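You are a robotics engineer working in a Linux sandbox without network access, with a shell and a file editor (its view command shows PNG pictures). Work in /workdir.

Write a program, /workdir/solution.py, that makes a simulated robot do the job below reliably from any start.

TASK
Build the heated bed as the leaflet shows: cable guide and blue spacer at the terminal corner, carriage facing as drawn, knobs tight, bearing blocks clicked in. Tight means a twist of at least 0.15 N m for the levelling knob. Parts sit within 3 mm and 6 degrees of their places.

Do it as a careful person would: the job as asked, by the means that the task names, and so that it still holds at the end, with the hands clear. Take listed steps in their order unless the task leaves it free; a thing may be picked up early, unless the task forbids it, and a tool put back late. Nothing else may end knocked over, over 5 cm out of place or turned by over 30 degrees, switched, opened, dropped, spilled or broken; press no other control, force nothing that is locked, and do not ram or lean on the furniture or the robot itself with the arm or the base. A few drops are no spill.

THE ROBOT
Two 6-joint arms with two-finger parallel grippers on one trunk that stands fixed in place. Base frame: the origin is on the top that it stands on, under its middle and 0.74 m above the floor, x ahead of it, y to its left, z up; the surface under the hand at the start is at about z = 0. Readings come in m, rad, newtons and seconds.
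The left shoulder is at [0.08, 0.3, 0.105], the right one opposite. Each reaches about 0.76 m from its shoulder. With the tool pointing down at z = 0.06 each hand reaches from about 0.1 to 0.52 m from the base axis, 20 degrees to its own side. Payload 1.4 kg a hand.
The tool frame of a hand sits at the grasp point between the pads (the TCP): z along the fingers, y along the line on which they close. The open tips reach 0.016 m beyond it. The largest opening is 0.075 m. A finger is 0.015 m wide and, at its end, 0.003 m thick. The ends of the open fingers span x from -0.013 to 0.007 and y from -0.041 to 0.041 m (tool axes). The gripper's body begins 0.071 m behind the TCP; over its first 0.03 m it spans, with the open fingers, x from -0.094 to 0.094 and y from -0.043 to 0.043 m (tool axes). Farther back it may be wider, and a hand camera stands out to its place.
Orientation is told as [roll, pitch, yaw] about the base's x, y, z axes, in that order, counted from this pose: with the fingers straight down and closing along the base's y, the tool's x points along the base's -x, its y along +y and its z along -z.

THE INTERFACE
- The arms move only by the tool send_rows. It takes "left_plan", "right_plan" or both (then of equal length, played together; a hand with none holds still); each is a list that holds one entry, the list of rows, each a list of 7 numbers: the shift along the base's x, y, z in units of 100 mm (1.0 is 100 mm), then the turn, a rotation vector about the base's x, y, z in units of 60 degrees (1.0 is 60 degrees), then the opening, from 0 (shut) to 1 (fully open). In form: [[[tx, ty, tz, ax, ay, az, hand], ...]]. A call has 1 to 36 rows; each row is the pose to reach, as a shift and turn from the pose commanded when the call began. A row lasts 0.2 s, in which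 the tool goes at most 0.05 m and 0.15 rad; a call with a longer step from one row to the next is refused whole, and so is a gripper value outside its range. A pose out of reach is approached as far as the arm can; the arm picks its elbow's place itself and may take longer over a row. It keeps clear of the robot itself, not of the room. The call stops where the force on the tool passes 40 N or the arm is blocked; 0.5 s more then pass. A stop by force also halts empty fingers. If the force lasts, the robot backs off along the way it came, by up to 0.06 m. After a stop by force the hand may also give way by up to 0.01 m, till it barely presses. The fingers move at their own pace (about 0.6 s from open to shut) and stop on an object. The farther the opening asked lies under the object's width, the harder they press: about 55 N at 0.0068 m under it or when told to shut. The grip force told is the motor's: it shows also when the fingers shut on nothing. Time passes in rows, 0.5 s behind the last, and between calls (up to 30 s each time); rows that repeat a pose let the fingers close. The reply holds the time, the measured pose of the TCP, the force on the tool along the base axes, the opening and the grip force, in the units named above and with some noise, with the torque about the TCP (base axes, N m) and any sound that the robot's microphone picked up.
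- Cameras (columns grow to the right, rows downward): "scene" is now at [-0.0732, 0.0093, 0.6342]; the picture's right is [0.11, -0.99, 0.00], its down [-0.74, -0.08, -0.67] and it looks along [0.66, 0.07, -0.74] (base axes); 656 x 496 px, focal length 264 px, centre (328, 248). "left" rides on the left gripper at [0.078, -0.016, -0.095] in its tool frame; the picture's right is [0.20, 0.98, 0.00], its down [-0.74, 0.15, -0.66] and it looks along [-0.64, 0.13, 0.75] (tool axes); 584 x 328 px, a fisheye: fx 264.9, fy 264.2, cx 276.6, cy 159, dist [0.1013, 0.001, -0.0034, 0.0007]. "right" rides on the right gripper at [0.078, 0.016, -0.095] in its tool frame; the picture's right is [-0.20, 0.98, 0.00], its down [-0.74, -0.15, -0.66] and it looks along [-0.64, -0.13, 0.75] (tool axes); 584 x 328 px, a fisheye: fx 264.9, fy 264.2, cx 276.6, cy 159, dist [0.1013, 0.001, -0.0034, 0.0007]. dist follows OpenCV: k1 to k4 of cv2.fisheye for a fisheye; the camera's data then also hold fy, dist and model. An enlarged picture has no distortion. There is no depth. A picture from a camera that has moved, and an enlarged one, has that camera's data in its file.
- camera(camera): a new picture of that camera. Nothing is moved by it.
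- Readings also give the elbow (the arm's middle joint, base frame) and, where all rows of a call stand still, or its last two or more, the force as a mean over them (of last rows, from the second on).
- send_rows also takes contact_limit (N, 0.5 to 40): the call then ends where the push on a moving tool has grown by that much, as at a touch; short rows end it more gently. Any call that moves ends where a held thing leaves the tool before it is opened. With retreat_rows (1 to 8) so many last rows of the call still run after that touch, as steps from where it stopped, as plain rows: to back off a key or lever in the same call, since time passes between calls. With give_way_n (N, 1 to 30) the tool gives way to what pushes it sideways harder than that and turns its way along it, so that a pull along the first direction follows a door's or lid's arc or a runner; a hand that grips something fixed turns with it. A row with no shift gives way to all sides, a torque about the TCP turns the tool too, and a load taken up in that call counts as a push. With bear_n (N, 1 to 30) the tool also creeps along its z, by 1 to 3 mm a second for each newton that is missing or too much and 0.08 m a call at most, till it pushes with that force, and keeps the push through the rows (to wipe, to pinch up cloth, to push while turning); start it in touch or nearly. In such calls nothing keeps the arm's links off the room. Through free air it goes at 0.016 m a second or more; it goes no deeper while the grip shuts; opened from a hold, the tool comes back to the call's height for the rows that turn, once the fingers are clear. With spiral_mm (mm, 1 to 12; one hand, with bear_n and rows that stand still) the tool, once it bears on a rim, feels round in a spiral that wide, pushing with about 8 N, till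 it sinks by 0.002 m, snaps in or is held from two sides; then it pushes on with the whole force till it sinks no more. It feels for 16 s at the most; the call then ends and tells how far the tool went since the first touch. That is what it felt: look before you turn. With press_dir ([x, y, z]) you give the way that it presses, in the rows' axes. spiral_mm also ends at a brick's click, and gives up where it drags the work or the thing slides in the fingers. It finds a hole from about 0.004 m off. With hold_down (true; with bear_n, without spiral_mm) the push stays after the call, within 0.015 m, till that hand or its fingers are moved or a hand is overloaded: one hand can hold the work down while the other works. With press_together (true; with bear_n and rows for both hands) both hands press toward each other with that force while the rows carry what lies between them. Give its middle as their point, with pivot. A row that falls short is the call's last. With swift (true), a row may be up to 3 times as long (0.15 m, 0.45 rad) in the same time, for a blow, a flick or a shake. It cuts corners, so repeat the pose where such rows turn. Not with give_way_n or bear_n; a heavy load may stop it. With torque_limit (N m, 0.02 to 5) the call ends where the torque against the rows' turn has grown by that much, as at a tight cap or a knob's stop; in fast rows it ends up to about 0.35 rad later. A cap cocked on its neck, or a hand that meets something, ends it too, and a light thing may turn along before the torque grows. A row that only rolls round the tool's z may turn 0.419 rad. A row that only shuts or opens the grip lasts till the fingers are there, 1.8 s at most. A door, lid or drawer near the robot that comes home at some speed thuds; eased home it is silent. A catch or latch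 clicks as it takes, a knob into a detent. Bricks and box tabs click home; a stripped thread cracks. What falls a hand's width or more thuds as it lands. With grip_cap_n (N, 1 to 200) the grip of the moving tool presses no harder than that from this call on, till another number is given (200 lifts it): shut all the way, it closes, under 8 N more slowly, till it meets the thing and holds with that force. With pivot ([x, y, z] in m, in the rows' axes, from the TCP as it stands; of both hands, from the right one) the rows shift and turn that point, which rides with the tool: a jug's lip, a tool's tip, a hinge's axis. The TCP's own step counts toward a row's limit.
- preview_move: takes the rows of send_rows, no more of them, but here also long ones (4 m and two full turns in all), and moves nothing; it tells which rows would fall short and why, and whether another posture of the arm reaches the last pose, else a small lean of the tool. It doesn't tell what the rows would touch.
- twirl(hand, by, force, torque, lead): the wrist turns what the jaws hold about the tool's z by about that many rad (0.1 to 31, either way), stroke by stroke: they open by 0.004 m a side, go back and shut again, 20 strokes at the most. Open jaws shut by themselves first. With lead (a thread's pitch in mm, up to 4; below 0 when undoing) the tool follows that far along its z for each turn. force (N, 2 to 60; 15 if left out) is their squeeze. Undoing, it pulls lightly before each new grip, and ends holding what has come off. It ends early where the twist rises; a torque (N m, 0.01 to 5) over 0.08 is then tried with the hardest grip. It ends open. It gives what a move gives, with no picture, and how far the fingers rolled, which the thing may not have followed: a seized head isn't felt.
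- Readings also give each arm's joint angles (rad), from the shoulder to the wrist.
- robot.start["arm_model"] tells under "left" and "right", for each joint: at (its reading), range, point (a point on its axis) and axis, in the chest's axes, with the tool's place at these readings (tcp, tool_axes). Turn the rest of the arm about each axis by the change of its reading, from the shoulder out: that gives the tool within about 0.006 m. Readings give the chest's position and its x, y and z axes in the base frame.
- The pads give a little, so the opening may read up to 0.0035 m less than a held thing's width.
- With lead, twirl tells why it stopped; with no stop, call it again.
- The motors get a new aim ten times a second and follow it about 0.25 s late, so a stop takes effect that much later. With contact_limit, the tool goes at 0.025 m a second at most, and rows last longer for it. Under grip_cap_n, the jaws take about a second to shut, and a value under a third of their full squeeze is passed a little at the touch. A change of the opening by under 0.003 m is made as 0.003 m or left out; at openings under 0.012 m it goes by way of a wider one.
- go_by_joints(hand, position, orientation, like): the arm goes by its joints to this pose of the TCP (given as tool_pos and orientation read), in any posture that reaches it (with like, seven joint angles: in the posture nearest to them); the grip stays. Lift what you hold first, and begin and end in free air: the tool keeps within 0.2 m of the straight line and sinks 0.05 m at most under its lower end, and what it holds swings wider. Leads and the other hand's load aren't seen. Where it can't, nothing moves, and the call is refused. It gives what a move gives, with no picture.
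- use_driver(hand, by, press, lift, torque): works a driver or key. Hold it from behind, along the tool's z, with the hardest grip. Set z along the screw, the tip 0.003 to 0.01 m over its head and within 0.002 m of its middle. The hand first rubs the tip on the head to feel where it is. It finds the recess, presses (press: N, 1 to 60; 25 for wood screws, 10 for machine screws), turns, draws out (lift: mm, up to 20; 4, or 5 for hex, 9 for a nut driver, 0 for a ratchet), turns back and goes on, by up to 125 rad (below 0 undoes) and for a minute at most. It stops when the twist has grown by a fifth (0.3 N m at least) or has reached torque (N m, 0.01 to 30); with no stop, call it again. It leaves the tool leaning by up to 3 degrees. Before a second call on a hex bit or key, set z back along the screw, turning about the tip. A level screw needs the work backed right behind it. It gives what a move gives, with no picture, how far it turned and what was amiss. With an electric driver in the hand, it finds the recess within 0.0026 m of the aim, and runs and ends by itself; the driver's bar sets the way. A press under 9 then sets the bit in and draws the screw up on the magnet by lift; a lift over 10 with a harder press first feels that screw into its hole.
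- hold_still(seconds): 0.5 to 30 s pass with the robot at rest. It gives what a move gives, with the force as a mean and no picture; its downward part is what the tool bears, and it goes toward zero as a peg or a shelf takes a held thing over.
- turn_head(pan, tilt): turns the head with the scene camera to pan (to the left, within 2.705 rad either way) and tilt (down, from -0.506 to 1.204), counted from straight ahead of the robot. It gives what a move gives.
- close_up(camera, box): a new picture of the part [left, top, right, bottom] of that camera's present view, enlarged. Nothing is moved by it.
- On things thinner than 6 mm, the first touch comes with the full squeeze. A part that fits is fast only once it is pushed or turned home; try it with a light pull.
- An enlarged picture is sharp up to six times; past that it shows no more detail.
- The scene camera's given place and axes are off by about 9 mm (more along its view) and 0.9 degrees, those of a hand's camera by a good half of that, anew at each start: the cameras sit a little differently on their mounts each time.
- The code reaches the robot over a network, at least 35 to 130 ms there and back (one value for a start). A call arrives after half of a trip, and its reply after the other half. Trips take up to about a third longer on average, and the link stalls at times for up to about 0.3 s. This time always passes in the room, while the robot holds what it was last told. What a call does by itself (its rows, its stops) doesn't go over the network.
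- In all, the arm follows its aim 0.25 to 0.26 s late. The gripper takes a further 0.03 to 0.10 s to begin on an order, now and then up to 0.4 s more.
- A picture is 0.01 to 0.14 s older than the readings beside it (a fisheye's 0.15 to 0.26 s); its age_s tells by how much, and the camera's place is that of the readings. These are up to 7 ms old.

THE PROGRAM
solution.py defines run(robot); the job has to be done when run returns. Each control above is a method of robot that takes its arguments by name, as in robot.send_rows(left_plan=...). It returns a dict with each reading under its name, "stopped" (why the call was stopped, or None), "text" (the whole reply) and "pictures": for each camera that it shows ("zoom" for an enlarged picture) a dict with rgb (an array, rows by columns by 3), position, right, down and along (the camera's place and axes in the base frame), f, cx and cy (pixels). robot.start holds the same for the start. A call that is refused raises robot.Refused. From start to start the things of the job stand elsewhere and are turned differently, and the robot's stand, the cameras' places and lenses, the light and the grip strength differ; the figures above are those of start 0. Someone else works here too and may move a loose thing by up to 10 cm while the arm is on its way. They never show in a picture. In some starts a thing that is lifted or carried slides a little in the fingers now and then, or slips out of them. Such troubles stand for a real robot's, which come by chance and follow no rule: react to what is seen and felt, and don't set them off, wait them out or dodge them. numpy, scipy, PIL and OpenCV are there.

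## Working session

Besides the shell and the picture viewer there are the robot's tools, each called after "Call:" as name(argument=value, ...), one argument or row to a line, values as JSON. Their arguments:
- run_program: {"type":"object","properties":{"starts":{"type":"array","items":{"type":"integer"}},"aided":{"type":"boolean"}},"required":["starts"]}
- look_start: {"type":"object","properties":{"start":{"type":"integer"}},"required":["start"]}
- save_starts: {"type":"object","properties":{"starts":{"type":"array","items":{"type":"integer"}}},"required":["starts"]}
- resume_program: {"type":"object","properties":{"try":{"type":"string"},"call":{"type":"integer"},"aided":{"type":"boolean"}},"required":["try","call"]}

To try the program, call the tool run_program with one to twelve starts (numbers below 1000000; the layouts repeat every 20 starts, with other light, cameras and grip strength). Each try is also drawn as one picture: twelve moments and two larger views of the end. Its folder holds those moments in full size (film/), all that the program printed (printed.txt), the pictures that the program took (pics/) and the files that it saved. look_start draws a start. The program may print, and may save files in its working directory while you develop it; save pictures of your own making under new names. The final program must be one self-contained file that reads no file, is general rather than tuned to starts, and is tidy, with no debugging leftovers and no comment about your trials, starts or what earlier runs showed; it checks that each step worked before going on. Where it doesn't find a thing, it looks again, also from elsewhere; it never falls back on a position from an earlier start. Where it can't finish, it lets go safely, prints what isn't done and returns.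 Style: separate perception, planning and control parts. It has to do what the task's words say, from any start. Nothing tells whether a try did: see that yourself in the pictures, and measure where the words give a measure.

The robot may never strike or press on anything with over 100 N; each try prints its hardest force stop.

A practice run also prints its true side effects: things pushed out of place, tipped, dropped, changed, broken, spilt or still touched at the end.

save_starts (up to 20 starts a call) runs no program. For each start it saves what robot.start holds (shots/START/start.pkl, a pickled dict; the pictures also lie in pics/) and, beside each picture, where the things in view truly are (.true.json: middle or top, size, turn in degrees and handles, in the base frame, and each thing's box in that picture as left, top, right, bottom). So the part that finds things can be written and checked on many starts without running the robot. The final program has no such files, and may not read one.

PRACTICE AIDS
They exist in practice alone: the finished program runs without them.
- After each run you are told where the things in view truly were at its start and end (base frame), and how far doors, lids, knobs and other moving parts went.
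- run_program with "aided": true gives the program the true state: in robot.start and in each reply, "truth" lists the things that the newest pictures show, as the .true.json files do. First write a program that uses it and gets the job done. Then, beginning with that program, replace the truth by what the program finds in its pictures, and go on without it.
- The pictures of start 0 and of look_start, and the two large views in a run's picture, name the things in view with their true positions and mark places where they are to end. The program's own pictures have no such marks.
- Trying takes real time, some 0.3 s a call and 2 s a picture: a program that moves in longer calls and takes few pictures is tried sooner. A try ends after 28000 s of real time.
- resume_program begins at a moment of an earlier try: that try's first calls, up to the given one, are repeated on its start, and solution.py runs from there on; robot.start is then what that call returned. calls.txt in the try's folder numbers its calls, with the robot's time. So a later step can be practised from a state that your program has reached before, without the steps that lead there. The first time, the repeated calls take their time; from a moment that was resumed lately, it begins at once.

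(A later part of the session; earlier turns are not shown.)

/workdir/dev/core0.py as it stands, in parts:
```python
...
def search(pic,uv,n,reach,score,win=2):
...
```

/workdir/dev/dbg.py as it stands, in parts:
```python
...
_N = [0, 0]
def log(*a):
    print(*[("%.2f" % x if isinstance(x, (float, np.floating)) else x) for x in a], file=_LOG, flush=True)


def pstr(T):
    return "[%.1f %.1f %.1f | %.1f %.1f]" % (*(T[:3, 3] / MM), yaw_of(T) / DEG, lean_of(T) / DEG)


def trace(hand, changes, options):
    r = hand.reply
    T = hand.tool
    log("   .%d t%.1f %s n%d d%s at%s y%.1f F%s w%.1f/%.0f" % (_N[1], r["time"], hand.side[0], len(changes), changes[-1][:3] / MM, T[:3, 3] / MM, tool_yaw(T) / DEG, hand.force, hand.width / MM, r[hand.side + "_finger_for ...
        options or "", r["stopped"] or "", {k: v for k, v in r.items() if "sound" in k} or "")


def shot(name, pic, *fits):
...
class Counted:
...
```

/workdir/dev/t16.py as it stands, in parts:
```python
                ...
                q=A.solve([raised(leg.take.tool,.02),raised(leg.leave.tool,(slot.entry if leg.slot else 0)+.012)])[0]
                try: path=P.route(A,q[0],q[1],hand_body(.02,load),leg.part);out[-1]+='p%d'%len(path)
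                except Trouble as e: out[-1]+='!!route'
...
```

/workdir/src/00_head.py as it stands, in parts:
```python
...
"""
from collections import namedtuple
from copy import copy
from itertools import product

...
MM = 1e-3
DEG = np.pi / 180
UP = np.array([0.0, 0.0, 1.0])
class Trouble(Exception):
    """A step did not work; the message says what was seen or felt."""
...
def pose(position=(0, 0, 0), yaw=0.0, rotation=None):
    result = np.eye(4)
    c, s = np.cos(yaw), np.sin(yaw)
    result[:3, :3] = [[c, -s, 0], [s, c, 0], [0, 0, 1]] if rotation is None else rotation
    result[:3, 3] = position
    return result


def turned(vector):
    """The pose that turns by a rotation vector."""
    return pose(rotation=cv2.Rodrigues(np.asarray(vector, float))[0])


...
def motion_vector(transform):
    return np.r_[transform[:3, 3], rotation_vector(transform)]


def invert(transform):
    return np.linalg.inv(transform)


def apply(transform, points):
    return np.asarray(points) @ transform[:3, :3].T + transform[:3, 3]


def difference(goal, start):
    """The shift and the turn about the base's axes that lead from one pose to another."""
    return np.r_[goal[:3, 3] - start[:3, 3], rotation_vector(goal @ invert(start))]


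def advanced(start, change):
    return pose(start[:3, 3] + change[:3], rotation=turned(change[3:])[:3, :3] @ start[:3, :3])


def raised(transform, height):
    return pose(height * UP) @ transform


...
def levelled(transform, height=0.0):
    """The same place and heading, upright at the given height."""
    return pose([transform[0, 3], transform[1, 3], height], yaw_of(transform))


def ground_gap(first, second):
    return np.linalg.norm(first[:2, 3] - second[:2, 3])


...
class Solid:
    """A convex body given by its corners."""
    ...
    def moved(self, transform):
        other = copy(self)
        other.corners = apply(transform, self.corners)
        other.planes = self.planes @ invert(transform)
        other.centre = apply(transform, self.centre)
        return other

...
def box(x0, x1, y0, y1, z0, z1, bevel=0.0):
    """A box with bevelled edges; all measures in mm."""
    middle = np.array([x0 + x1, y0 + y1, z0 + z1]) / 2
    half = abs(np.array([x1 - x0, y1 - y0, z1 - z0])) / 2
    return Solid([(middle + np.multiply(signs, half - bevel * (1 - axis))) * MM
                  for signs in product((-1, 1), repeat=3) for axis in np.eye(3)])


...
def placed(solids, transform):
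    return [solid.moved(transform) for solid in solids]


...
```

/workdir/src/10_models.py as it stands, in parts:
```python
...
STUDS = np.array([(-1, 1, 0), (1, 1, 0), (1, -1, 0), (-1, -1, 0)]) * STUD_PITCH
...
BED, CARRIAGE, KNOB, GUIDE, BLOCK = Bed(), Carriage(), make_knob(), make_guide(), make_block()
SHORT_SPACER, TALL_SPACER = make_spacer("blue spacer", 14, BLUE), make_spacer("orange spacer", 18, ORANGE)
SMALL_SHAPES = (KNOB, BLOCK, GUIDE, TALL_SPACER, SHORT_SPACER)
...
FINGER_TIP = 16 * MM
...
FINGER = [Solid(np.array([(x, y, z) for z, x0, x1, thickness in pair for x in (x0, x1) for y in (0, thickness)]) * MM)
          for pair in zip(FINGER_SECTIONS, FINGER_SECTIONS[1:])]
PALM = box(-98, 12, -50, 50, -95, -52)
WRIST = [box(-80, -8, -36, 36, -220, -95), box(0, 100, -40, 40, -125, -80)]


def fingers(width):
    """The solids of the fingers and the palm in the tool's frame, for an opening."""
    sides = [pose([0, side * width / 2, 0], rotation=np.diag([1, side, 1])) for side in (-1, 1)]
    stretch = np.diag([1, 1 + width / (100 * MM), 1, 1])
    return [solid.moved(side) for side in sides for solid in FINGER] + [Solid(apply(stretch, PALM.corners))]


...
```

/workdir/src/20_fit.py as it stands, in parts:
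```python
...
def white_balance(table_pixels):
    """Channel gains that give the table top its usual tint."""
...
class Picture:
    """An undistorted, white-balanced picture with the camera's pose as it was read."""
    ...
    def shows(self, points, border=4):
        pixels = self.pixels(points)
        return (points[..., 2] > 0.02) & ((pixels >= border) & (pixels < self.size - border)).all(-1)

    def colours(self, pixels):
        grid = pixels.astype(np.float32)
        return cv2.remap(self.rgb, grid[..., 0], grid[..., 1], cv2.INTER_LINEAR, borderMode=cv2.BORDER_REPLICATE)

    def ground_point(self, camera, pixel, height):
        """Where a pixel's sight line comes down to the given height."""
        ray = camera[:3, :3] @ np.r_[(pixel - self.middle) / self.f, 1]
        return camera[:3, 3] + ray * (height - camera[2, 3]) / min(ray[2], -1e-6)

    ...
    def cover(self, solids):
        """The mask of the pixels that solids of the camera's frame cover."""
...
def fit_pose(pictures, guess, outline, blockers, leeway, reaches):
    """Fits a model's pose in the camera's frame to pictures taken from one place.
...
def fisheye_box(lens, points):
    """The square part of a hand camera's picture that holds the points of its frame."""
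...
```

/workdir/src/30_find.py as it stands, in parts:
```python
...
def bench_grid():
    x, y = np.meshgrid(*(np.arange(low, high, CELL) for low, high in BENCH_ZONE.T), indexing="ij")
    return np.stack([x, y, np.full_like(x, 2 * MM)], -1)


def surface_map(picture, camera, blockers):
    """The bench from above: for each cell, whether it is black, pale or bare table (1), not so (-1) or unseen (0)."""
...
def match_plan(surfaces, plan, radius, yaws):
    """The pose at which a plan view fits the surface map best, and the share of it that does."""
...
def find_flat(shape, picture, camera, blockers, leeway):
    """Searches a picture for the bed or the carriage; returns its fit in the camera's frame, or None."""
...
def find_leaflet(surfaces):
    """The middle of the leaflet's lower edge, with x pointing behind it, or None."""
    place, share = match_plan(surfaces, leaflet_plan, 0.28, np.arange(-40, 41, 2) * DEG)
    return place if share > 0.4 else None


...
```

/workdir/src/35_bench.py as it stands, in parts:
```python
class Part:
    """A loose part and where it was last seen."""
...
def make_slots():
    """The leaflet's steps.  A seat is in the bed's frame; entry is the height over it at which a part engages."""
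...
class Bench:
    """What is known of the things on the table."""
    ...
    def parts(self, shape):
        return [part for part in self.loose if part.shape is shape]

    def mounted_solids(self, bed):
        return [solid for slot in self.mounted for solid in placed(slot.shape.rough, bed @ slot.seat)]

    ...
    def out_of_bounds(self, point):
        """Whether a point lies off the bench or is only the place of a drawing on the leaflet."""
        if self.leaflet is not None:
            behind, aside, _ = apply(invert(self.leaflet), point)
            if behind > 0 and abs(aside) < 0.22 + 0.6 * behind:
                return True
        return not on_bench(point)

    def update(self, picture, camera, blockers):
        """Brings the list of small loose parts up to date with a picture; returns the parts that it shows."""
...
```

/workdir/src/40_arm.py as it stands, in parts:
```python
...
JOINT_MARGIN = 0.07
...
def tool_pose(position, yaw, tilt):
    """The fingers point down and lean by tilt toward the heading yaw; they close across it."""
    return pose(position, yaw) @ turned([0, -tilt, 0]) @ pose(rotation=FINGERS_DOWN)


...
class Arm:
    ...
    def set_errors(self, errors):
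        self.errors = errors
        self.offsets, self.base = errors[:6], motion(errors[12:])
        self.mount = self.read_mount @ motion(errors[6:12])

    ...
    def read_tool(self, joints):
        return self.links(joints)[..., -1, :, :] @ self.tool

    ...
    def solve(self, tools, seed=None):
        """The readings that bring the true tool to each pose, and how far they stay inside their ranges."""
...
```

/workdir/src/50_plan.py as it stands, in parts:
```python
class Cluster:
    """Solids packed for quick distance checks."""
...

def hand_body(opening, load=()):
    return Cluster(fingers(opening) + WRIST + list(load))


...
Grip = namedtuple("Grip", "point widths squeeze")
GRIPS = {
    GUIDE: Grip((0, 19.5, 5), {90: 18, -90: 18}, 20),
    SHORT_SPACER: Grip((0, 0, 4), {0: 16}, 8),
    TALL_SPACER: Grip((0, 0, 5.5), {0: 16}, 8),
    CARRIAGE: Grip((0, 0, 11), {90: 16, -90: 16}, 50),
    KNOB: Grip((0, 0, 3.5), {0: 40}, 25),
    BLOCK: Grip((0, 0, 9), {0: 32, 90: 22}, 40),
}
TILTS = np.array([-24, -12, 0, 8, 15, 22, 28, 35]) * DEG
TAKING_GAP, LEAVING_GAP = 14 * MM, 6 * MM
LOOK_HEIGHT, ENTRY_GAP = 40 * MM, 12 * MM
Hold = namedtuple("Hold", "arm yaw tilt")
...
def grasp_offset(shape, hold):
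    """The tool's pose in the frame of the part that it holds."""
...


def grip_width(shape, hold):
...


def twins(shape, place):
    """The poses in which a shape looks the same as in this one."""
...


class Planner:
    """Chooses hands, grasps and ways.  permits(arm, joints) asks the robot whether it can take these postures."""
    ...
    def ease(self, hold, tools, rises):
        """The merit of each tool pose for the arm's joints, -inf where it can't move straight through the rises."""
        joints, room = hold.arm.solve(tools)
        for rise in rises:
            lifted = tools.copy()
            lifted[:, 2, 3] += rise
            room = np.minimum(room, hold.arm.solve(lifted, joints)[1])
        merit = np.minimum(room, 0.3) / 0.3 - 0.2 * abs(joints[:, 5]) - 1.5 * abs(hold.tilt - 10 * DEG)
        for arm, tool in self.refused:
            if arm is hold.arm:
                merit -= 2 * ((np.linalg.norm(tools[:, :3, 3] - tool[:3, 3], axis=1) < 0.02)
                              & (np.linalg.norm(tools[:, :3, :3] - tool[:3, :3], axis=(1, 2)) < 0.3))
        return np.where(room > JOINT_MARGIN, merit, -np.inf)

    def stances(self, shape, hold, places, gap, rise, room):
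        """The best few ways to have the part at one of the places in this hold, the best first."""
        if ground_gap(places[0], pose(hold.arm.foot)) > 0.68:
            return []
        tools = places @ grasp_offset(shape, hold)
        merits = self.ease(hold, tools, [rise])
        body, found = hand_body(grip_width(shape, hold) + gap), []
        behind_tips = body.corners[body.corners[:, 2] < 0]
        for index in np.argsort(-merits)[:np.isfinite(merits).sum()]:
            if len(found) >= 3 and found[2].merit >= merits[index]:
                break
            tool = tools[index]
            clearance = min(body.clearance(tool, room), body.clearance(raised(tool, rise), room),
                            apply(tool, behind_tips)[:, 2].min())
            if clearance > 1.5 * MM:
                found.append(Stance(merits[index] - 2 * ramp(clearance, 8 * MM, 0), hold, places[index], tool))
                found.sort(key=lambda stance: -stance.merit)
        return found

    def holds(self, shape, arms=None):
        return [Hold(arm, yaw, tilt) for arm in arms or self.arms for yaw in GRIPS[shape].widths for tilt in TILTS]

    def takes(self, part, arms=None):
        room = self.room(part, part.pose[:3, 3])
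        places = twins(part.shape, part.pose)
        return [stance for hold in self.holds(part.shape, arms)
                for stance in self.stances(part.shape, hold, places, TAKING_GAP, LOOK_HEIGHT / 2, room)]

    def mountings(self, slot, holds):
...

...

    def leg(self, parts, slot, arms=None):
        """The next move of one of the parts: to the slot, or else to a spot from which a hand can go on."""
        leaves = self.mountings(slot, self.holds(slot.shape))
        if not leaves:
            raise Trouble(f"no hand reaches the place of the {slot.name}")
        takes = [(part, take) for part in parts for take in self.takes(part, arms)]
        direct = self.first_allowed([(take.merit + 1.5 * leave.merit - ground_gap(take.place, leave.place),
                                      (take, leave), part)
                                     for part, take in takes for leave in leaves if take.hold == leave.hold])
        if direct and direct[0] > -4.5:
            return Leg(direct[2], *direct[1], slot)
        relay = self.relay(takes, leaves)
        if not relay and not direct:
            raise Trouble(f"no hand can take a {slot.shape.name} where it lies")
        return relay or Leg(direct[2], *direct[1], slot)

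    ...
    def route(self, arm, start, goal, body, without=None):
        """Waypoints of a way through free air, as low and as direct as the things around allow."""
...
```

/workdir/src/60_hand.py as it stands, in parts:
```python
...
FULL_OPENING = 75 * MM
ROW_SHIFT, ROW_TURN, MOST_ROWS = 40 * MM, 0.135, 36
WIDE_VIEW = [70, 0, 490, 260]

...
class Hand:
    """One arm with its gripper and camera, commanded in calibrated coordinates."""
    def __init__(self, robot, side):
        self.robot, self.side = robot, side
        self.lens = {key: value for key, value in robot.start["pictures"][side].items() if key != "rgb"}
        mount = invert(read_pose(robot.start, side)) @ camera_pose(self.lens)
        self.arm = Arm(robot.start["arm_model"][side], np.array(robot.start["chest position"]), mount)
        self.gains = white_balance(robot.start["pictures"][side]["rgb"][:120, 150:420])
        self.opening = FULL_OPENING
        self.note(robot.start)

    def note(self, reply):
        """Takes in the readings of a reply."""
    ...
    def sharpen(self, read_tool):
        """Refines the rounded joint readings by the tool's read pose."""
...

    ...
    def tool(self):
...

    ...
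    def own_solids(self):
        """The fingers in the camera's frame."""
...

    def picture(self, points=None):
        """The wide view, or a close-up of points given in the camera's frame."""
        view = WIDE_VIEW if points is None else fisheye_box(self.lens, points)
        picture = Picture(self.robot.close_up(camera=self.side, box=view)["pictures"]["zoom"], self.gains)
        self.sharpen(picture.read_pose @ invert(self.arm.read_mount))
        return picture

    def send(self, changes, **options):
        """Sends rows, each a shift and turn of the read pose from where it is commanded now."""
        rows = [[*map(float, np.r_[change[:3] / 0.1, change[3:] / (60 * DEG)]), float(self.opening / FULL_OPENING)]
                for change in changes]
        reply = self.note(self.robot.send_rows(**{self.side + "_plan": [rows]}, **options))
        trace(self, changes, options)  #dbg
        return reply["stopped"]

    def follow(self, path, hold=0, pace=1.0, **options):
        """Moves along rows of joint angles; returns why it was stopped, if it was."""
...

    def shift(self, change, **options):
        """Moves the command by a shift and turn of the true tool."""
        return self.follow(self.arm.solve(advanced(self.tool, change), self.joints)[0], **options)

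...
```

View /workdir/pics/m.png

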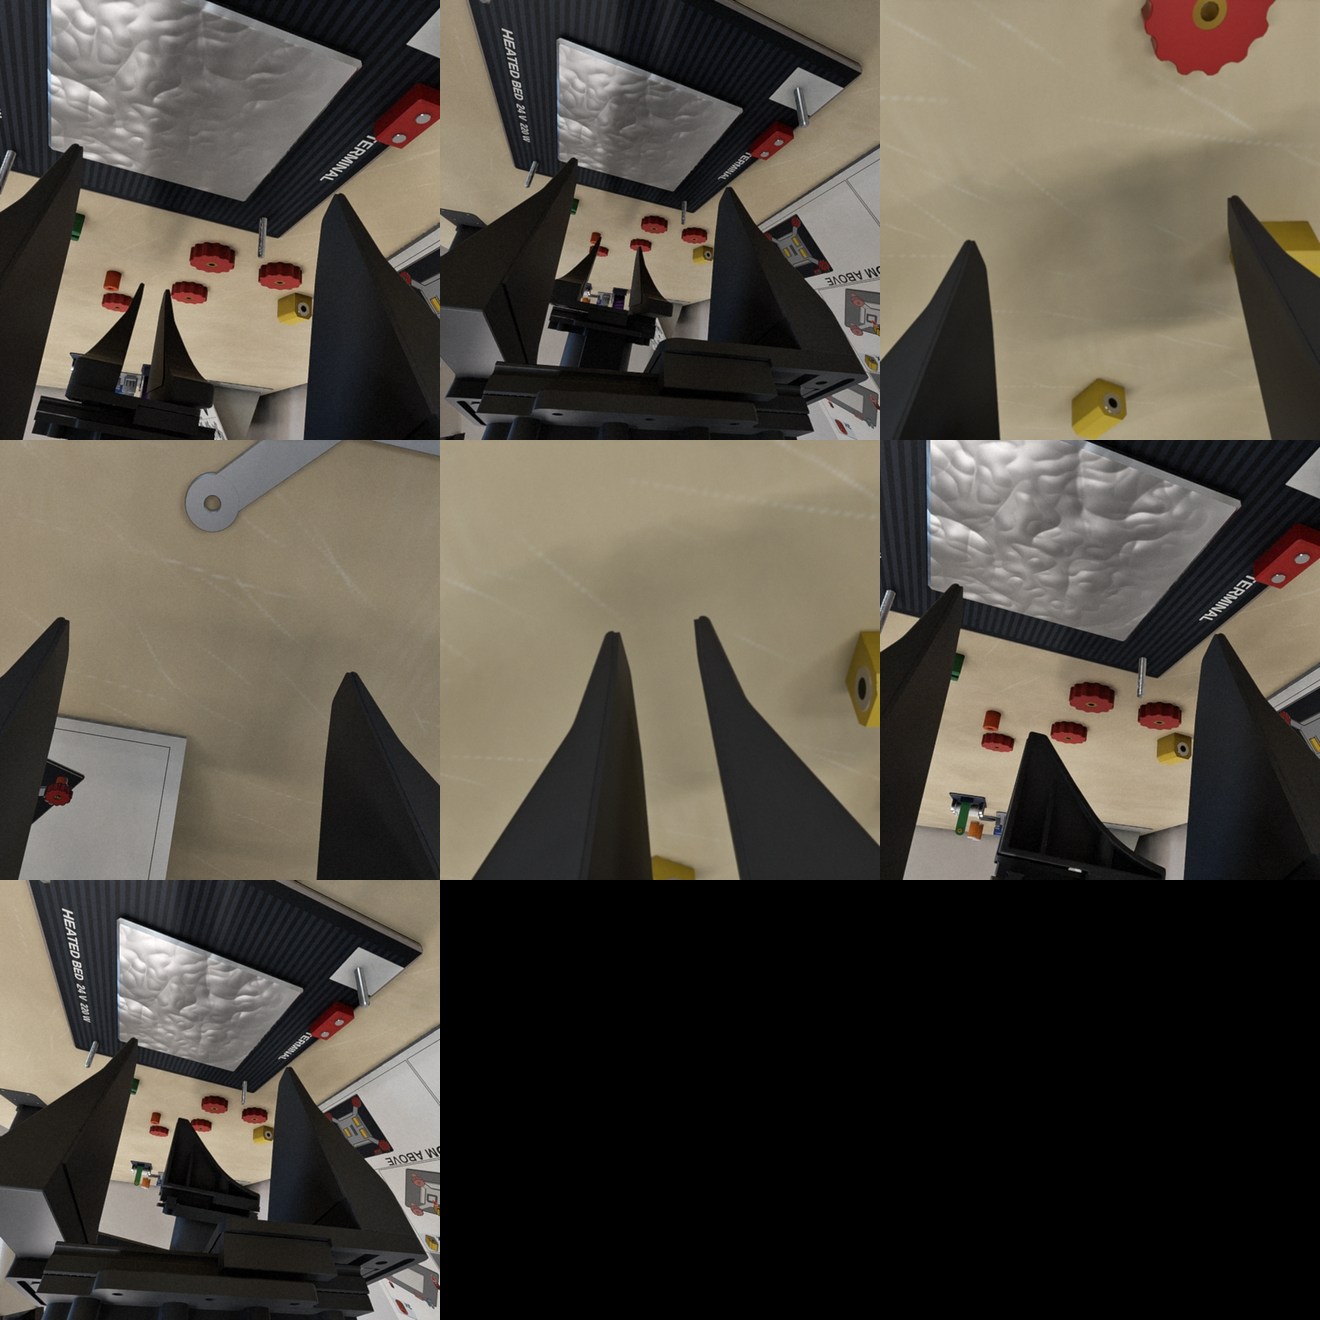

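```bash
cd /workdir && python3 - <<'EOF'
s=open('src/10_models.py').read()
s=s.replace('''WRIST = [box(-80, -8, -36, 36, -220, -95), box(0, 100, -40, 40, -125, -80)]''','''WRIST = [box(-80, -8, -36, 36, -220, -95),
         box(-18, 18, -36, 36, -32, 4).moved(pose([78 * MM, 0, -95 * MM]) @ turned([0, -40 * DEG, 0]))]''')
s=s.replace('''    stretch = np.diag([1, 1 + width / (100 * MM), 1, 1])
    return [solid.moved(side) for side in sides for solid in FINGER] + [Solid(apply(stretch, PALM.corners))]''','''    return [solid.moved(side) for side in sides for solid in FINGER]''')
s=s.replace('''PALM = box(-98, 12, -50, 50, -95, -52)''','''FINGER.append(box(-98, 12, -40, 50, -95, -52))''')
s=s.replace('''"""The solids of the fingers and the palm in the tool's frame, for an opening."""''','''"""The solids of the fingers and their slides in the tool's frame, for an opening."""''')
open('src/10_models.py','w').write(s)
s=open('src/50_plan.py').read()
s=s.replace("BLOCK: Grip((0, 0, 9), {0: 32, 90: 22}, 40),","BLOCK: Grip((0, 0, 11), {0: 32, 90: 22, 22: 38, -22: 38, 45: 39, -45: 39, 68: 33, -68: 33}, 40),")
s=s.replace("[-24, -12, 0, 8, 15, 22, 28, 35]","[-24, -12, 0, 8, 15, 22, 28, 35, 42]")
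s=s.replace('''        leaves = self.mountings(slot, self.holds(slot.shape))
''','''        leaves = self.mountings(slot, [hold for hold in self.holds(slot.shape) if hold.yaw % 90 == 0])
''')
s=s.replace('''- 1.5 * abs(hold.tilt - 10 * DEG)
''','''- 1.5 * abs(hold.tilt - 10 * DEG)
        merit -= abs(np.sin(2 * hold.yaw * DEG)) * 1.5
''')
s=s.replace('''def hand_body(opening, load=()):
    return Cluster(fingers(opening) + WRIST + list(load))
''','''@lru_cache(maxsize=None)
def hand_body(opening):
    return Cluster(fingers(opening) + WRIST)


def loaded_body(opening, shape, in_tool):
    return Cluster(fingers(opening) + WRIST + placed(shape.rough, in_tool))
''')
open('src/50_plan.py','w').write(s)
s=open('src/00_head.py').read()
s=s.replace("from itertools","from functools import lru_cache\nfrom itertools")
open('src/00_head.py','w').write(s)
s=open('dev/t16.py').read()
s=s.replace("hand_body(.02,load)","loaded_body(.02,slot.shape,invert(grasp_offset(slot.shape,leg.take.hold)))")
open('dev/t16.py','w').write(s)

s=open('src/60_hand.py').read()
s=s.replace('''        self.opening = FULL_OPENING
        self.note(robot.start)
''','''        self.opening, self.load, self.parked = FULL_OPENING, None, False
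        self.sunk = 0.0
        self.note(robot.start)
''')
a=s.index("    def picture(");b=s.index("    def send(")
s=s[:a]+'''    def picture(self, points=None):
        """The wide view, or a close-up of points on the bench, taken while the arm is at rest."""
        view = WIDE_VIEW if points is None else fisheye_box(self.lens, apply(invert(self.camera), points))
        for _ in range(3):
            before = self.tool
            picture = Picture(self.robot.close_up(camera=self.side, box=view)["pictures"]["zoom"], self.gains)
            self.sharpen(picture.read_pose @ invert(self.arm.read_mount))
            if np.linalg.norm(difference(self.tool, before)[:3]) < 0.4 * MM:
                break
        return picture

'''+s[b:]
s=s.replace('''        trace(self, changes, options)  #dbg
        return reply["stopped"]
''','''        self.sunk -= changes[-1][2]
        trace(self, changes, options)  #dbg
        return reply["stopped"]

    def slack(self):
        """How far the command lies below the tool, up to a constant: it grows as the tool bears on something."""
        return self.sunk + self.arm.read_tool(self.joints)[2, 3]

    def permits(self, postures):
        """Whether the robot would let the arm go through these postures."""
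        ahead = np.r_[postures[0][0], self.arm.home[1:5], postures[0][5]]
        start = self.arm.read_tool(self.joints)
        poses = self.arm.read_tool(np.vstack([np.linspace(self.joints, ahead, 4)[1:], postures]))
        rows = [self.row(difference(p, start)) for p in poses]
        try:
            text = self.robot.preview_move(**{self.side + "_plan": [rows]})["text"]
        except self.robot.Refused:
            return False
        short = re.search(r"fall short: row ([\\d, ]+)", text)
        log("      preview", pstr(poses[-2]), text[:150])  #dbg
        return not short or max(map(int, re.findall(r"\\d+", short[1]))) <= 3
''')
s=s.replace('''        rows = [[*map(float, np.r_[change[:3] / 0.1, change[3:] / (60 * DEG)]), float(self.opening / FULL_OPENING)]
                for change in changes]
''','''        rows = [self.row(change) for change in changes]
''')
s=s.replace('''    def send(self''','''    def row(self, change):
        return [float(value) for value in (*change[:3] / 0.1, *change[3:] / (60 * DEG), self.opening / FULL_OPENING)]

    def send(self''')
a=s.index("    def shift(");
s=s[:a]+'''    def move(self, path, **options):
        """Moves along rows of joint angles, where nothing should be met."""
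        stopped = self.follow(path, **options)
        if stopped:
            raise Trouble(f"the {self.side} hand was stopped: {stopped}")

    def shift(self, change, **options):
        """Moves the command by a shift and turn of the true tool."""
        count = 1 + int(np.linalg.norm(change[:3]) / (20 * MM))
        tools = [advanced(self.tool, change * share) for share in np.arange(1, count + 1) / count]
        self.move(self.arm.solve(tools, self.joints)[0], **options)

    def go(self, goal, **options):
        """Moves straight to a pose near by."""
        self.shift(difference(goal, self.tool), **options)

    def rise(self, height):
        """Lifts the tool straight up by at least most of the height."""
        goal = raised(self.tool, height)
        for _ in range(3):
            miss = difference(goal, self.tool)
            if miss[2] < 4 * MM:
                break
            self.shift(miss + np.r_[0, 0, 5 * MM, 0, 0, 0])

    def centre(self, goal, tolerance, calls, sink=0.0, point=np.zeros(3)):
        """Works off the joints' friction till a point of the tool is over its goal; returns whether it is.

        The height is left alone, or lowered by sink a call, since a turn upward would cost the friction twice.
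        """
        for call in range(calls + 1):
            miss = difference(goal, self.tool)
            aside = np.linalg.norm((apply(goal, point) - apply(self.tool, point))[..., :2], axis=-1).max()
            if aside < tolerance or call == calls:
                return aside < tolerance
            self.shift(np.r_[GAIN * miss[:2], max(min(miss[2], 0), -sink), GAIN * miss[3:]])

    def lower(self, goal, step, free_slack, give):
        """Sinks in steps to the goal, keeping over it; returns False if the tool bears on something before.

        free_slack is the slack of the tool sinking freely; give is how much more counts as bearing.
        """
        while self.slack() - free_slack < give:
            miss = difference(goal, self.tool)
            if miss[2] > -0.7 * MM:
                return True
            self.shift(np.r_[GAIN * miss[:2], max(-step, min(miss[2], -MM)), GAIN * miss[3:]])
        return False

    def grip(self, opening, **options):
        """Sets the fingers' opening and waits for them."""
        self.opening = float(np.clip(opening, 0, FULL_OPENING))
        self.send([np.zeros(6)], **options)


class Head:
    """The scene camera; its error on the mount is taken from a sight of the bed."""

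    def __init__(self, robot):
        self.robot, self.error, self.gains = robot, np.eye(4), None

    def turn(self, pan, tilt):
        self.robot.turn_head(pan=float(pan), tilt=float(tilt))

    def wide(self):
        data = self.robot.camera(camera="scene")["pictures"]["scene"]
        if self.gains is None:
            plain = Picture(data, np.ones(3))
            cells = apply(invert(plain.read_pose), bench_grid())
            self.gains = white_balance(plain.colours(plain.pixels(cells))[plain.shows(cells)])
        return Picture(data, self.gains)

    def zoom(self, wide, middle, times):
        """A close-up around a pixel of the wide picture."""
        half = wide.size / times / 2
        middle = np.clip(middle, half, wide.size - half)
        view = [int(value) for value in np.r_[middle - half, middle + half]]
        return Picture(self.robot.close_up(camera="scene", box=view)["pictures"]["zoom"], self.gains)

    def camera(self, picture):
        return picture.read_pose @ self.error
'''
s=s.replace("WIDE_VIEW =","GAIN = 0.65\nWIDE_VIEW =")
open('src/60_hand.py','w').write(s)
s=open('src/00_head.py').read()
s=s.replace('"""\nfrom collections','"""\nimport re\nfrom collections')
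open('src/00_head.py','w').write(s)
EOF
cat > src/70_job.py <<'EOF'


# ----------------------------------------------------------------------------
# Job
# ----------------------------------------------------------------------------

Load = namedtuple("Load", "part in_tool width leg")
PART_COUNTS = {GUIDE: 1, SHORT_SPACER: 1, TALL_SPACER: 3, CARRIAGE: 1, KNOB: 4, BLOCK: 3}
# Views of the bed for calibrating: swing and reach beside the bed's middle, height, yaw and tilt of the tool.
CALIBRATION_VIEWS = ((0, -0.04, 0.13, 0, 15), (0.2, -0.08, 0.08, -60, 5), (0.05, -0.05, 0.075, -95, 0),
                     (0, -0.15, 0.09, -20, -8), (0, 0.02, 0.08, 15, 28), (-0.2, -0.08, 0.08, 65, 5),
                     (0.1, -0.1, 0.1, 30, 10), (-0.1, -0.02, 0.09, -30, 20))


def leeway(shift, height, lean, turn):
    """Standard deviations of a guessed pose, given in mm and degrees."""
    return np.array([shift * MM, shift * MM, height * MM, lean * DEG, lean * DEG, turn * DEG])


def around(point, radius):
    return point + radius * np.vstack([np.eye(3), -np.eye(3)])


class Workplace:
    """The robot at its bench: looks at things and moves the hands through free air."""

    def __init__(self, robot):
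        self.robot, self.head, self.bench = robot, Head(robot), Bench()
        self.hands = [Hand(robot, "right"), Hand(robot, "left")]
        self.planner = Planner(self.bench, [hand.arm for hand in self.hands], self.permits)

    def hand_of(self, arm):
        return next(hand for hand in self.hands if hand.arm is arm)

    def permits(self, arm, postures):
        hand = self.hand_of(arm)
        self.clear_way(hand)
        return hand.permits(postures)

    # Moving

    def body(self, hand):
        if hand.load:
            return loaded_body(hand.width, hand.load.part.shape, hand.load.in_tool)
        return hand_body(round(max(hand.opening, hand.width), 3))

    def clear_way(self, hand):
        for other in self.hands:
            if other is not hand and not other.parked:
                self.park(other)

    def travel(self, hand, joints, **options):
        """Takes the hand to a posture on a way that clears what is known to be on the bench."""
        path = [joints]
        if self.bench.bed is not None:
            path = self.planner.route(hand.arm, hand.joints, joints, self.body(hand), hand.load and hand.load.part)
        hand.parked = False
        hand.move(path, **options)

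    def posture(self, hand, swing, reach, height, yaw=0.0, tilt=10 * DEG):
        """The joint angles for a tool pose given about the arm's own axis, drawn in till it is in reach."""
        radii = np.arange(reach, 0.17, -0.01)
        joints, room = hand.arm.solve([tool_pose(hand.arm.foot + [r * np.cos(swing), r * np.sin(swing), height],
                                                 swing + yaw, tilt) for r in radii])
        return joints[np.argmax(room > JOINT_MARGIN)]

    def park(self, hand):
        self.travel(hand, self.posture(hand, np.sign(hand.arm.foot[1]) * 70 * DEG, 0.22, 0.15))
        hand.parked = True

    def hover(self, hand, tool, height):
        """Comes down to a pose over the tool's, as high as asked or as the arm can."""
        self.clear_way(hand)
        heights = np.arange(height + 15 * MM, 0, -5 * MM)
        joints, room = hand.arm.solve([raised(tool, h) for h in heights])
        top = np.argmax(room > 0.04)
        self.travel(hand, joints[top])
        hand.go(raised(tool, min(height, heights[top] - 8 * MM)), hold=1)

    # Seeing

    def fit(self, hand, shape, guess, pictures, leeway, reaches, blockers=()):
        """A shape's pose on the bench, fitted to pictures of the hand's camera."""
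        to_camera = invert(hand.camera)
        blockers = hand.own_solids() + placed(blockers, to_camera)
        fit = fit_pose(pictures, to_camera @ guess, shape.outline, blockers, leeway, reaches)
        log("  fit", shape.name, [shot(shape.name, p, (fit.pose, shape.outline, blockers)) for p in pictures], pstr(guess), "->", pstr(hand.camera @ fit.pose), fit.support, fit.count, np.sqrt(np.diag(fit.spread))[:3] / MM)  #dbg
        return fit._replace(pose=hand.camera @ fit.pose)

    def load_solids(self, hand):
        return placed(hand.load.part.shape.solids, hand.tool @ hand.load.in_tool) if hand.load else []

    def see_flat(self, hand, shape, guess, wide, blockers):
        """Fits the bed or the carriage near where it is thought to be, or else searches the picture for it."""
        fit = self.fit(hand, shape, guess, [wide], leeway(8, 3, 1, 3), (24, 14, 8, 5, 3, 3), blockers)
        if fit.support > 0.7 and fit.count > 40:
            return fit
        fit = find_flat(shape, wide, hand.camera, hand.own_solids() + placed(blockers, invert(hand.camera)),
                        leeway(8, 3, 1, 4))
        if not fit:
            raise Trouble(f"the {shape.name} is not where it was")
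        return fit._replace(pose=hand.camera @ fit.pose)

    def see_bed(self, hand, wide, close=None):
        """The bed's pose as this hand sees it now."""
        load = self.load_solids(hand)
        fit = self.see_flat(hand, BED, self.bench.bed, wide, load + self.bench.mounted_solids(self.bench.bed))
        if close:
            fit = self.fit(hand, BED, fit.pose, [wide, close], leeway(2, 2, 0.5, 1), (5, 3, 2),
                           load + self.bench.mounted_solids(fit.pose))
        self.bench.bed = levelled(fit.pose)
        return fit.pose

    def see_parts(self, hand, wide):
        blockers = hand.own_solids() + placed(self.load_solids(hand), invert(hand.camera))
        shown = self.bench.update(wide, hand.camera, blockers)
        log("  parts", shot("parts", wide), [(p.shape.name[:2], pstr(p.pose)) for p in shown])  #dbg
        return shown

    def find_bed(self):
        """Finds the bed with the scene camera and sets that camera right by it."""
        for pan, tilt in ((0, 1.0), (0.5, 0.9), (-0.5, 0.9), (0, 0.8)):
            self.head.turn(pan, tilt)
            wide = self.head.wide()
            rough = find_flat(BED, wide, wide.read_pose, [], leeway(10, 15, 1.2, 4))
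            if rough:
                close = self.head.zoom(wide, wide.pixels(rough.pose[:3, 3]), 0.75 * 1.3 * wide.size[1] / wide.f / 0.37)
                fit = fit_pose([close], rough.pose, BED.outline, [], leeway(5, 10, 1, 1), (8, 5, 3, 2))
                self.bench.bed = levelled(wide.read_pose @ fit.pose)
                self.head.error = invert(wide.read_pose) @ self.bench.bed @ invert(fit.pose)
                log("bed", shot("scene", close, (fit.pose, BED.outline, [])), pstr(wide.read_pose @ fit.pose), fit.support)  #dbg
                return wide
        raise Trouble("the heated bed is not to be seen")

    def survey(self, wide):
        """Notes the leaflet and the loose parts that the scene camera shows."""
        camera = self.head.camera(wide)
        bed = placed(BED.rough[:1], invert(camera) @ self.bench.bed)
        surfaces = surface_map(wide, camera, bed)
        if self.bench.leaflet is None:
            self.bench.leaflet = find_leaflet(surfaces)
        if self.missing(CARRIAGE):
            place, share = match_plan(surfaces, carriage_plan, 0.19, np.arange(0, 90, 5) * DEG)
            if share > 0.45:
                self.bench.loose.append(Part(CARRIAGE, place))
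        coloured = np.max([shape.colour(wide.rgb) for shape in SMALL_SHAPES], axis=0) > 0.3
        pixels = np.array([pixel for pixel in np.argwhere(coloured & (wide.cover(bed) == 0))[:, ::-1]
                           if not self.bench.out_of_bounds(wide.ground_point(camera, pixel, 0.01))]).reshape(-1, 2)
        for _ in range(8):
            if len(pixels) < 4:
                break
            first = pixels[np.argmin(pixels.sum(1))]
            group = pixels[(abs(pixels - first) < wide.size / 4.5).all(1)]
            middle = (group.min(0) + group.max(0)) / 2
            close = self.head.zoom(wide, middle, 2.8)
            shown = self.bench.update(close, camera, [])
            log("  tile", shot("tile", close), [(p.shape.name[:2], pstr(p.pose)) for p in shown])  #dbg
            pixels = pixels[(abs(pixels - middle) > wide.size / 6.5).any(1)]

    def missing(self, shape):
        mounted = sum(slot.shape is shape for slot in self.bench.mounted)
        return max(0, PART_COUNTS[shape] - mounted - len(self.bench.parts(shape)))

    def calibrate(self, hand):
        """Learns how the arm and its camera differ from their readings, from views of the bed."""
        self.clear_way(hand)
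        bed, views = self.bench.bed, []
        away = bed[:3, 3] - hand.arm.foot
        swing, reach = np.arctan2(away[1], away[0]), min(np.linalg.norm(away), 0.46)
        for aside, farther, height, yaw, tilt in CALIBRATION_VIEWS:
            self.travel(hand, self.posture(hand, swing + aside, reach + farther, height, yaw * DEG, tilt * DEG), hold=2)
            wide = hand.picture()
            fit = self.fit(hand, BED, bed, [wide], leeway(20, 20, 3.5, 3.5), (50, 35, 20, 10, 6, 4, 3, 2))
            if fit.support > 0.75 and fit.count > 100:
                views.append((hand.joints, bed @ invert(fit.pose) @ hand.camera))
                misfits = hand.arm.calibrate(views)
                log("  misfits", misfits, hand.arm.errors[:6] / DEG, hand.arm.errors[6:9] / MM, hand.arm.errors[12:15] / MM)  #dbg
                if (misfits < 4).sum() >= 6:
                    return
        if len(views) < 4:
            raise Trouble(f"the {hand.side} hand's camera does not make out the bed")


class Job(Workplace):
    """The steps of the leaflet."""

    def prepare(self):
        for hand in self.hands:
            self.park(hand)
        self.survey(self.find_bed())
        log("leaflet", self.bench.leaflet is not None and pstr(self.bench.leaflet), {s.name: self.missing(s) for s in PART_COUNTS})  #dbg
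        for hand in reversed(self.hands):
            self.calibrate(hand)

    def examine(self, hand, part, slot):
        """Measures a part that lies before the hand's camera."""
        shape, wide = part.shape, hand.picture()
        if shape is CARRIAGE:
            fit = find_flat(shape, wide, hand.camera, hand.own_solids(), leeway(8, 3, 1, 4))
            if not fit:
                self.bench.loose.remove(part)
                raise Trouble("the carriage is not where it was")
            part.pose = hand.camera @ fit.pose
            guesses, pictures = [part.pose], [wide, hand.picture(around(part.pose[:3, 3], 0.05))]
        else:
            if part not in self.see_parts(hand, wide):
                if part in self.bench.loose:
                    self.bench.loose.remove(part)
                raise Trouble(f"the {shape.name} is not where it was")
            centre = apply(part.pose, shape.centre)
            pictures = [hand.picture(around(centre, shape.radius + 6 * MM))]
            turns = {BLOCK: range(0, 180, 30), GUIDE: (0, -20, 20, 180), KNOB: (0, 10, 20)}.get(shape, [0])
            guesses = [part.pose @ pose(shape.centre) @ pose(yaw=turn * DEG) @ pose(-shape.centre) for turn in turns]
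        turn = 12 if shape.period else 0.01
        fits = [self.fit(hand, shape, guess, pictures, leeway(4, 2, 0.3, turn), (30, 20, 12, 7, 4, 3) if shape is not CARRIAGE else (5, 3, 3))
                for guess in guesses]
        fit = max(fits, key=lambda fit: fit.support)
        if fit.support < 0.65:
            raise Trouble(f"the {shape.name} can't be made out")
        part.pose = fit.pose

    def take(self, slot):
        """Picks up a part for the slot; returns the hand that holds it."""
        shape = slot.shape
        leg = self.planner.leg(self.bench.parts(shape), slot)
        for _ in range(3):
            hand, part = self.hand_of(leg.take.hold.arm), leg.part
            log("leg", slot.name, hand.side, leg.take.hold.yaw, leg.take.hold.tilt / DEG, pstr(part.pose), "relay" if not leg.slot else "", pstr(leg.leave.place), leg.take.merit, leg.leave.merit)  #dbg
            hand.opening = grip_width(shape, leg.take.hold) + TAKING_GAP
            self.hover(hand, leg.take.tool, LOOK_HEIGHT)
            self.examine(hand, part, slot)
            height, part.pose = part.pose[2, 3], levelled(part.pose)
            leg = self.planner.leg([part], slot, hand.tool)
            change = difference(leg.take.tool, hand.tool)
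            if leg.take.hold.arm is hand.arm and np.linalg.norm(change[:2]) < 0.02 and np.linalg.norm(change[3:]) < 0.3:
                break
        else:
            raise Trouble(f"no settled way to take the {shape.name}")
        width, turn = grip_width(shape, leg.take.hold), 3 if shape.period else 0.01
        part.pose, goal = raised(part.pose, height), raised(leg.take.tool, height)
        hand.opening = width + TAKING_GAP
        hand.go(raised(goal, shape.height - GRIPS[shape].point[2] * MM + 6 * MM))
        slack = hand.slack()
        hand.centre(goal, 1.5 * MM, 3, MM, FINGER_TIP * UP)
        if not hand.lower(raised(goal, 1.0 * MM), 8 * MM, slack, 7 * MM):
            raise Trouble(f"the fingers met something on their way to the {shape.name}")
        hand.centre(goal, 0.9 * MM, 3, 0.5 * MM, FINGER_TIP * UP)
        close = hand.picture(around(apply(part.pose, shape.centre), min(shape.radius + 5 * MM, 0.05)))
        fit = self.fit(hand, shape, part.pose, [close], leeway(2, 1.5, 0.3, turn), (20, 10, 5, 3))
        if fit.support < 0.55 or ground_gap(fit.pose, part.pose) > 4 * MM:
            raise Trouble(f"the {shape.name} has moved")
        hand.grip(0, grip_cap_n=GRIPS[shape].squeeze)
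        if not min(GRIPS[shape].widths.values()) * MM - 5 * MM < hand.width < width + 2 * MM:
            hand.grip(width + TAKING_GAP)
            raise Trouble(f"the fingers did not close on the {shape.name}")
        in_tool = invert(hand.tool) @ fit.pose
        in_tool[1, 3] -= apply(in_tool, np.array(GRIPS[shape].point) * MM)[1]
        hand.load = Load(part, in_tool, hand.width, leg)
        self.bench.loose.remove(part)
        hand.rise(18 * MM)
        return hand

    def see_load(self, hand, pictures):
        """Measures how the part lies in the fingers."""
        shape = hand.load.part.shape
        fit = self.fit(hand, shape, hand.tool @ hand.load.in_tool, pictures,
                       leeway(1, 0.7, 0.7, 4 if shape.period else 0.01), (12, 6, 4, 3))
        if fit.support < 0.4:
            raise Trouble(f"the {shape.name} is not seen in the fingers")
        log("  in tool", pstr(hand.load.in_tool), "->", pstr(invert(hand.tool) @ fit.pose))  #dbg
        hand.load = hand.load._replace(in_tool=invert(hand.tool) @ fit.pose)

    def let_go(self, hand, height):
        hand.grip(grip_width(hand.load.part.shape, hand.load.leg.take.hold) + LEAVING_GAP)
        hand.load = None
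        hand.rise(height)

    def put_down(self, hand):
        part, place = hand.load.part, hand.load.leg.leave.place
        self.hover(hand, place @ invert(hand.load.in_tool), 12 * MM)
        slack = hand.slack()
        self.see_load(hand, [hand.picture(around(apply(hand.tool @ hand.load.in_tool, part.shape.centre), min(part.shape.radius + 5 * MM, 0.05)))])
        goal = place @ invert(hand.load.in_tool)
        hand.lower(raised(goal, -4 * MM), 3 * MM, slack, 3.5 * MM)
        part.pose = levelled(hand.tool @ hand.load.in_tool)
        self.bench.loose.append(part)
        self.let_go(hand, part.shape.height + 5 * MM)

    def line_up(self, hand, slot):
        """Holds the part over its place and measures both; returns the tool's pose for the part seated."""
        shape, twin = slot.shape, invert(self.bench.bed) @ hand.load.leg.leave.place
        self.hover(hand, self.bench.bed @ twin @ invert(hand.load.in_tool), slot.entry + ENTRY_GAP)
        held = apply(hand.tool @ hand.load.in_tool, shape.hull.corners)
        seat = apply(self.bench.bed, slot.seat[:3, 3])
        wide = hand.picture()
        if shape is CARRIAGE:
            close = hand.picture(around(seat + 0.02 * UP, 0.06))
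            self.see_load(hand, [wide, close])
        else:
            close = hand.picture(np.vstack([held, around(seat, 0.025)]))
            self.see_load(hand, [close])
        return self.see_bed(hand, wide, close) @ twin @ invert(hand.load.in_tool)

    def engage(self, hand, slot):
        """Lowers the part till it has entered its place; returns its seated tool pose and the free slack."""
        goal = self.line_up(hand, slot)
        slack = hand.slack()
        points = apply(hand.load.in_tool, STUDS if slot.shape is CARRIAGE else np.zeros(3))
        hand.lower(raised(goal, slot.entry + 4 * MM), 3 * MM, slack, 8 * MM)
        ok = hand.centre(raised(goal, slot.entry + 2 * MM), 0.4 * MM, 8, 0.3 * MM, points)
        log("  centred", ok, (apply(goal, points) - apply(hand.tool, points)) / MM)  #dbg
        if not hand.lower(raised(goal, slot.entry - 4 * MM), 1.5 * MM, slack, 9 * MM):
            raise Trouble(f"the {slot.name} does not go on")
        return goal, slack

    def check_seat(self, hand, slot):
        """Looks whether the part sits in its place."""
        wide = hand.picture()
        seat = self.bench.bed @ slot.seat
        close = hand.picture(around(apply(seat, slot.shape.centre), min(slot.shape.radius + 15 * MM, 0.06)))
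        self.bench.mounted.append(slot)
        bed = self.see_bed(hand, wide, close)
        fit = self.fit(hand, slot.shape, bed @ slot.seat, [close], leeway(1, 2, 1, 5 if slot.shape.period else 0.01), (10, 6, 4, 3),
                       placed(BED.studs, bed))
        log("  seat", slot.name, motion_vector(invert(bed @ slot.seat) @ fit.pose) / np.repeat([MM, DEG], 3))  #dbg

    def mount(self, hand, slot):
        goal, slack = self.engage(hand, slot)
        hand.lower(raised(goal, -1.5 * MM), 6 * MM, slack, 5 * MM)
        log("  down", difference(goal, hand.tool) / np.repeat([MM, DEG], 3))  #dbg
        self.let_go(hand, slot.entry + 10 * MM)
        self.check_seat(hand, slot)

    def fill(self, slot):
        for _ in range(4):
            hand = self.take(slot)
            if hand.load.leg.slot:
                return self.mount(hand, slot)
            self.put_down(hand)

    def steps(self):
        return [sorted(step, key=lambda slot: -ground_gap(self.bench.bed @ slot.seat, pose(self.hands[0].arm.foot)))
                for step in make_slots()]
EOF
python3 - <<'EOF'
s=open('/workdir/src/50_plan.py').read()
s=s.replace('''    def takes(self, part, arms=None):
        room = self.room(part, part.pose[:3, 3])
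        places = twins(part.shape, part.pose)
        return [stance for hold in self.holds(part.shape, arms)
                for stance in self.stances(part.shape, hold, places, TAKING_GAP, LOOK_HEIGHT / 2, room)]
''','''    def takes(self, part, tool=None):
        """The ways to take a part; those that need little change from the tool's pose are preferred."""
        room = self.room(part, part.pose[:3, 3])
        places = twins(part.shape, part.pose)
        return [stance for hold in self.holds(part.shape)
                for stance in self.stances(part.shape, hold, places, TAKING_GAP, LOOK_HEIGHT / 2, room, tool)]
''')
s=s.replace('''    def holds(self, shape, arms=None):
        return [Hold(arm, yaw, tilt) for arm in arms or self.arms for''','''    def holds(self, shape):
        return [Hold(arm, yaw, tilt) for arm in self.arms for''')
s=s.replace("def stances(self, shape, hold, places, gap, rise, room):","def stances(self, shape, hold, places, gap, rise, room, present=None):")
s=s.replace('''        merits = self.ease(hold, tools, [rise])
''','''        merits = self.ease(hold, tools, [rise])
        if present is not None:
            merits += np.linalg.norm(tools[:, :3, :3] - present[:3, :3], axis=(1, 2)) < 0.35
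''')
s=s.replace("def leg(self, parts, slot, arms=None):","def leg(self, parts, slot, tool=None):").replace("self.takes(part, arms)","self.takes(part, tool)")
open('/workdir/src/50_plan.py','w').write(s)
EOF
cat >> dev/dbg.py <<'EOF'


_SHAPES = {s.name: s for s in (BED, CARRIAGE) + SMALL_SHAPES}


def checkpoint(job, name):
    """state as plain data, for resume_program"""
    d = dict(calls=_N[1], time=max(h.reply.get("time", 0) for h in job.hands), bed=job.bench.bed, leaflet=job.bench.leaflet, head=(job.head.error, job.head.gains),
             loose=[(p.shape.name, p.pose) for p in job.bench.loose], mounted=[s.name for s in job.bench.mounted],
             hands=[dict(errors=h.arm.errors, joints=h.joints, opening=h.opening, parked=h.parked, width=h.width) for h in job.hands])
    if "ck_start" not in _SHAPES:
        _SHAPES["ck_start"] = 1
        pickle.dump(job.robot.start, open("ck_start.pkl", "wb"))
    pickle.dump(d, open("ck_%s.pkl" % name.replace(" ", "_"), "wb"))
    log("CHECKPOINT", name, "calls", _N[1], "time", d["time"], "real %.0f" % (time.time() - _T0))


def restore(robot, start, d):
    robot.start = start
    job = Job(robot)
    job.bench.bed, job.bench.leaflet = d["bed"], d["leaflet"]
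    job.head.error, job.head.gains = d["head"]
    job.bench.loose += [Part(_SHAPES[n], p) for n, p in d["loose"]]
    slots = {s.name: s for step in make_slots() for s in step}
    job.bench.mounted += [slots[n] for n in d["mounted"]]
    reply = robot.hold_still(seconds=0.5)
    for h, e in zip(job.hands, d["hands"]):
        h.arm.set_errors(e["errors"])
        h.opening, h.parked = e["opening"], e["parked"]
        h.note(reply)
    return job
EOF
cat > dev/x3.py <<'EOF'


def run(robot):
    job = Job(Counted(robot))
    try:
        job.prepare()
        checkpoint(job, "prepared")
        for step in job.steps()[:4]:
            for slot in step:
                job.fill(slot)
                checkpoint(job, slot.name)
    except Exception:
        log(traceback.format_exc())
        print("failed")
EOF
python3 dev/build.py dev/x3.py
```

```text
1816 lines
```

Call:
run_program(
  starts=[0],
  aided=true,
)

```text
start 0: the program ran to its end; ended at 87 s after 74 calls; force stops 0; side effects: hb guide is still touched; picture: runs/013_start0/film.png
truly, at the start (base frame, m): heated bed middle [0.337, 0.079, 0.017], turned -98.0 degrees; cable guide middle [0.261, -0.076, 0.009], turned -102.0 degrees; short spacer middle [0.184, -0.162, 0.007], turned -26.0 degrees; tall spacer middle [0.236, -0.205, 0.009], turned 34.0 degrees; tall spacer middle [0.212, -0.121, 0.009], turned -67.0 degrees; tall spacer middle [0.301, -0.198, 0.009], turned 10.0 degrees; bed carriage middle [0.301, 0.373, 0.014], turned 91.0 degrees; levelling knob middle [0.306, -0.289, 0.007], turned -72.0 degrees; levelling knob middle [0.456, -0.113, 0.007], turned -100.0 degrees; levelling knob middle [0.389, -0.098, 0.007], turned -151.0 degrees; levelling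 knob middle [0.384, -0.204, 0.007], turned 29.0 degrees; bearing block middle [0.496, -0.182, 0.013], turned 165.0 degrees; bearing block middle [0.563, -0.173, 0.013], turned 79.0 degrees; bearing block middle [0.61, -0.293, 0.013], turned 43.0 degrees; leaflet middle [0.619, 0.09, 0.133], turned -90.0 degrees
truly, at the end (base frame, m): heated bed middle [0.337, 0.079, 0.017], turned -98.0 degrees; cable guide middle [0.442, 0.151, 0.047], turned -98.0 degrees; short spacer middle [0.184, -0.162, 0.007], turned -26.0 degrees; tall spacer middle [0.236, -0.205, 0.009], turned 34.0 degrees; tall spacer middle [0.212, -0.121, 0.009], turned -67.0 degrees; tall spacer middle [0.301, -0.198, 0.009], turned 10.0 degrees; bed carriage middle [0.301, 0.373, 0.014], turned 91.0 degrees; levelling knob middle [0.306, -0.289, 0.007], turned -72.0 degrees; levelling knob middle [0.456, -0.113, 0.007], turned -100.0 degrees; levelling knob middle [0.389, -0.098, 0.007], turned -151.0 degrees; levelling knob middle [0.384, -0.204, 0.007], turned 29.0 degrees; bearing block middle [0.496, -0.182, 0.013], turned 165.0 degrees; bearing block middle [0.563, -0.173, 0.013], turned 79.0 degrees; bearing block middle [0.61, -0.293, 0.013], turned 43.0 degrees; leaflet middle [0.619, 0.09, 0.133], turned -90.0 degrees; filament guide middle [0.235, -0.802, 0.045], turned -90.0 degrees
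failed
```

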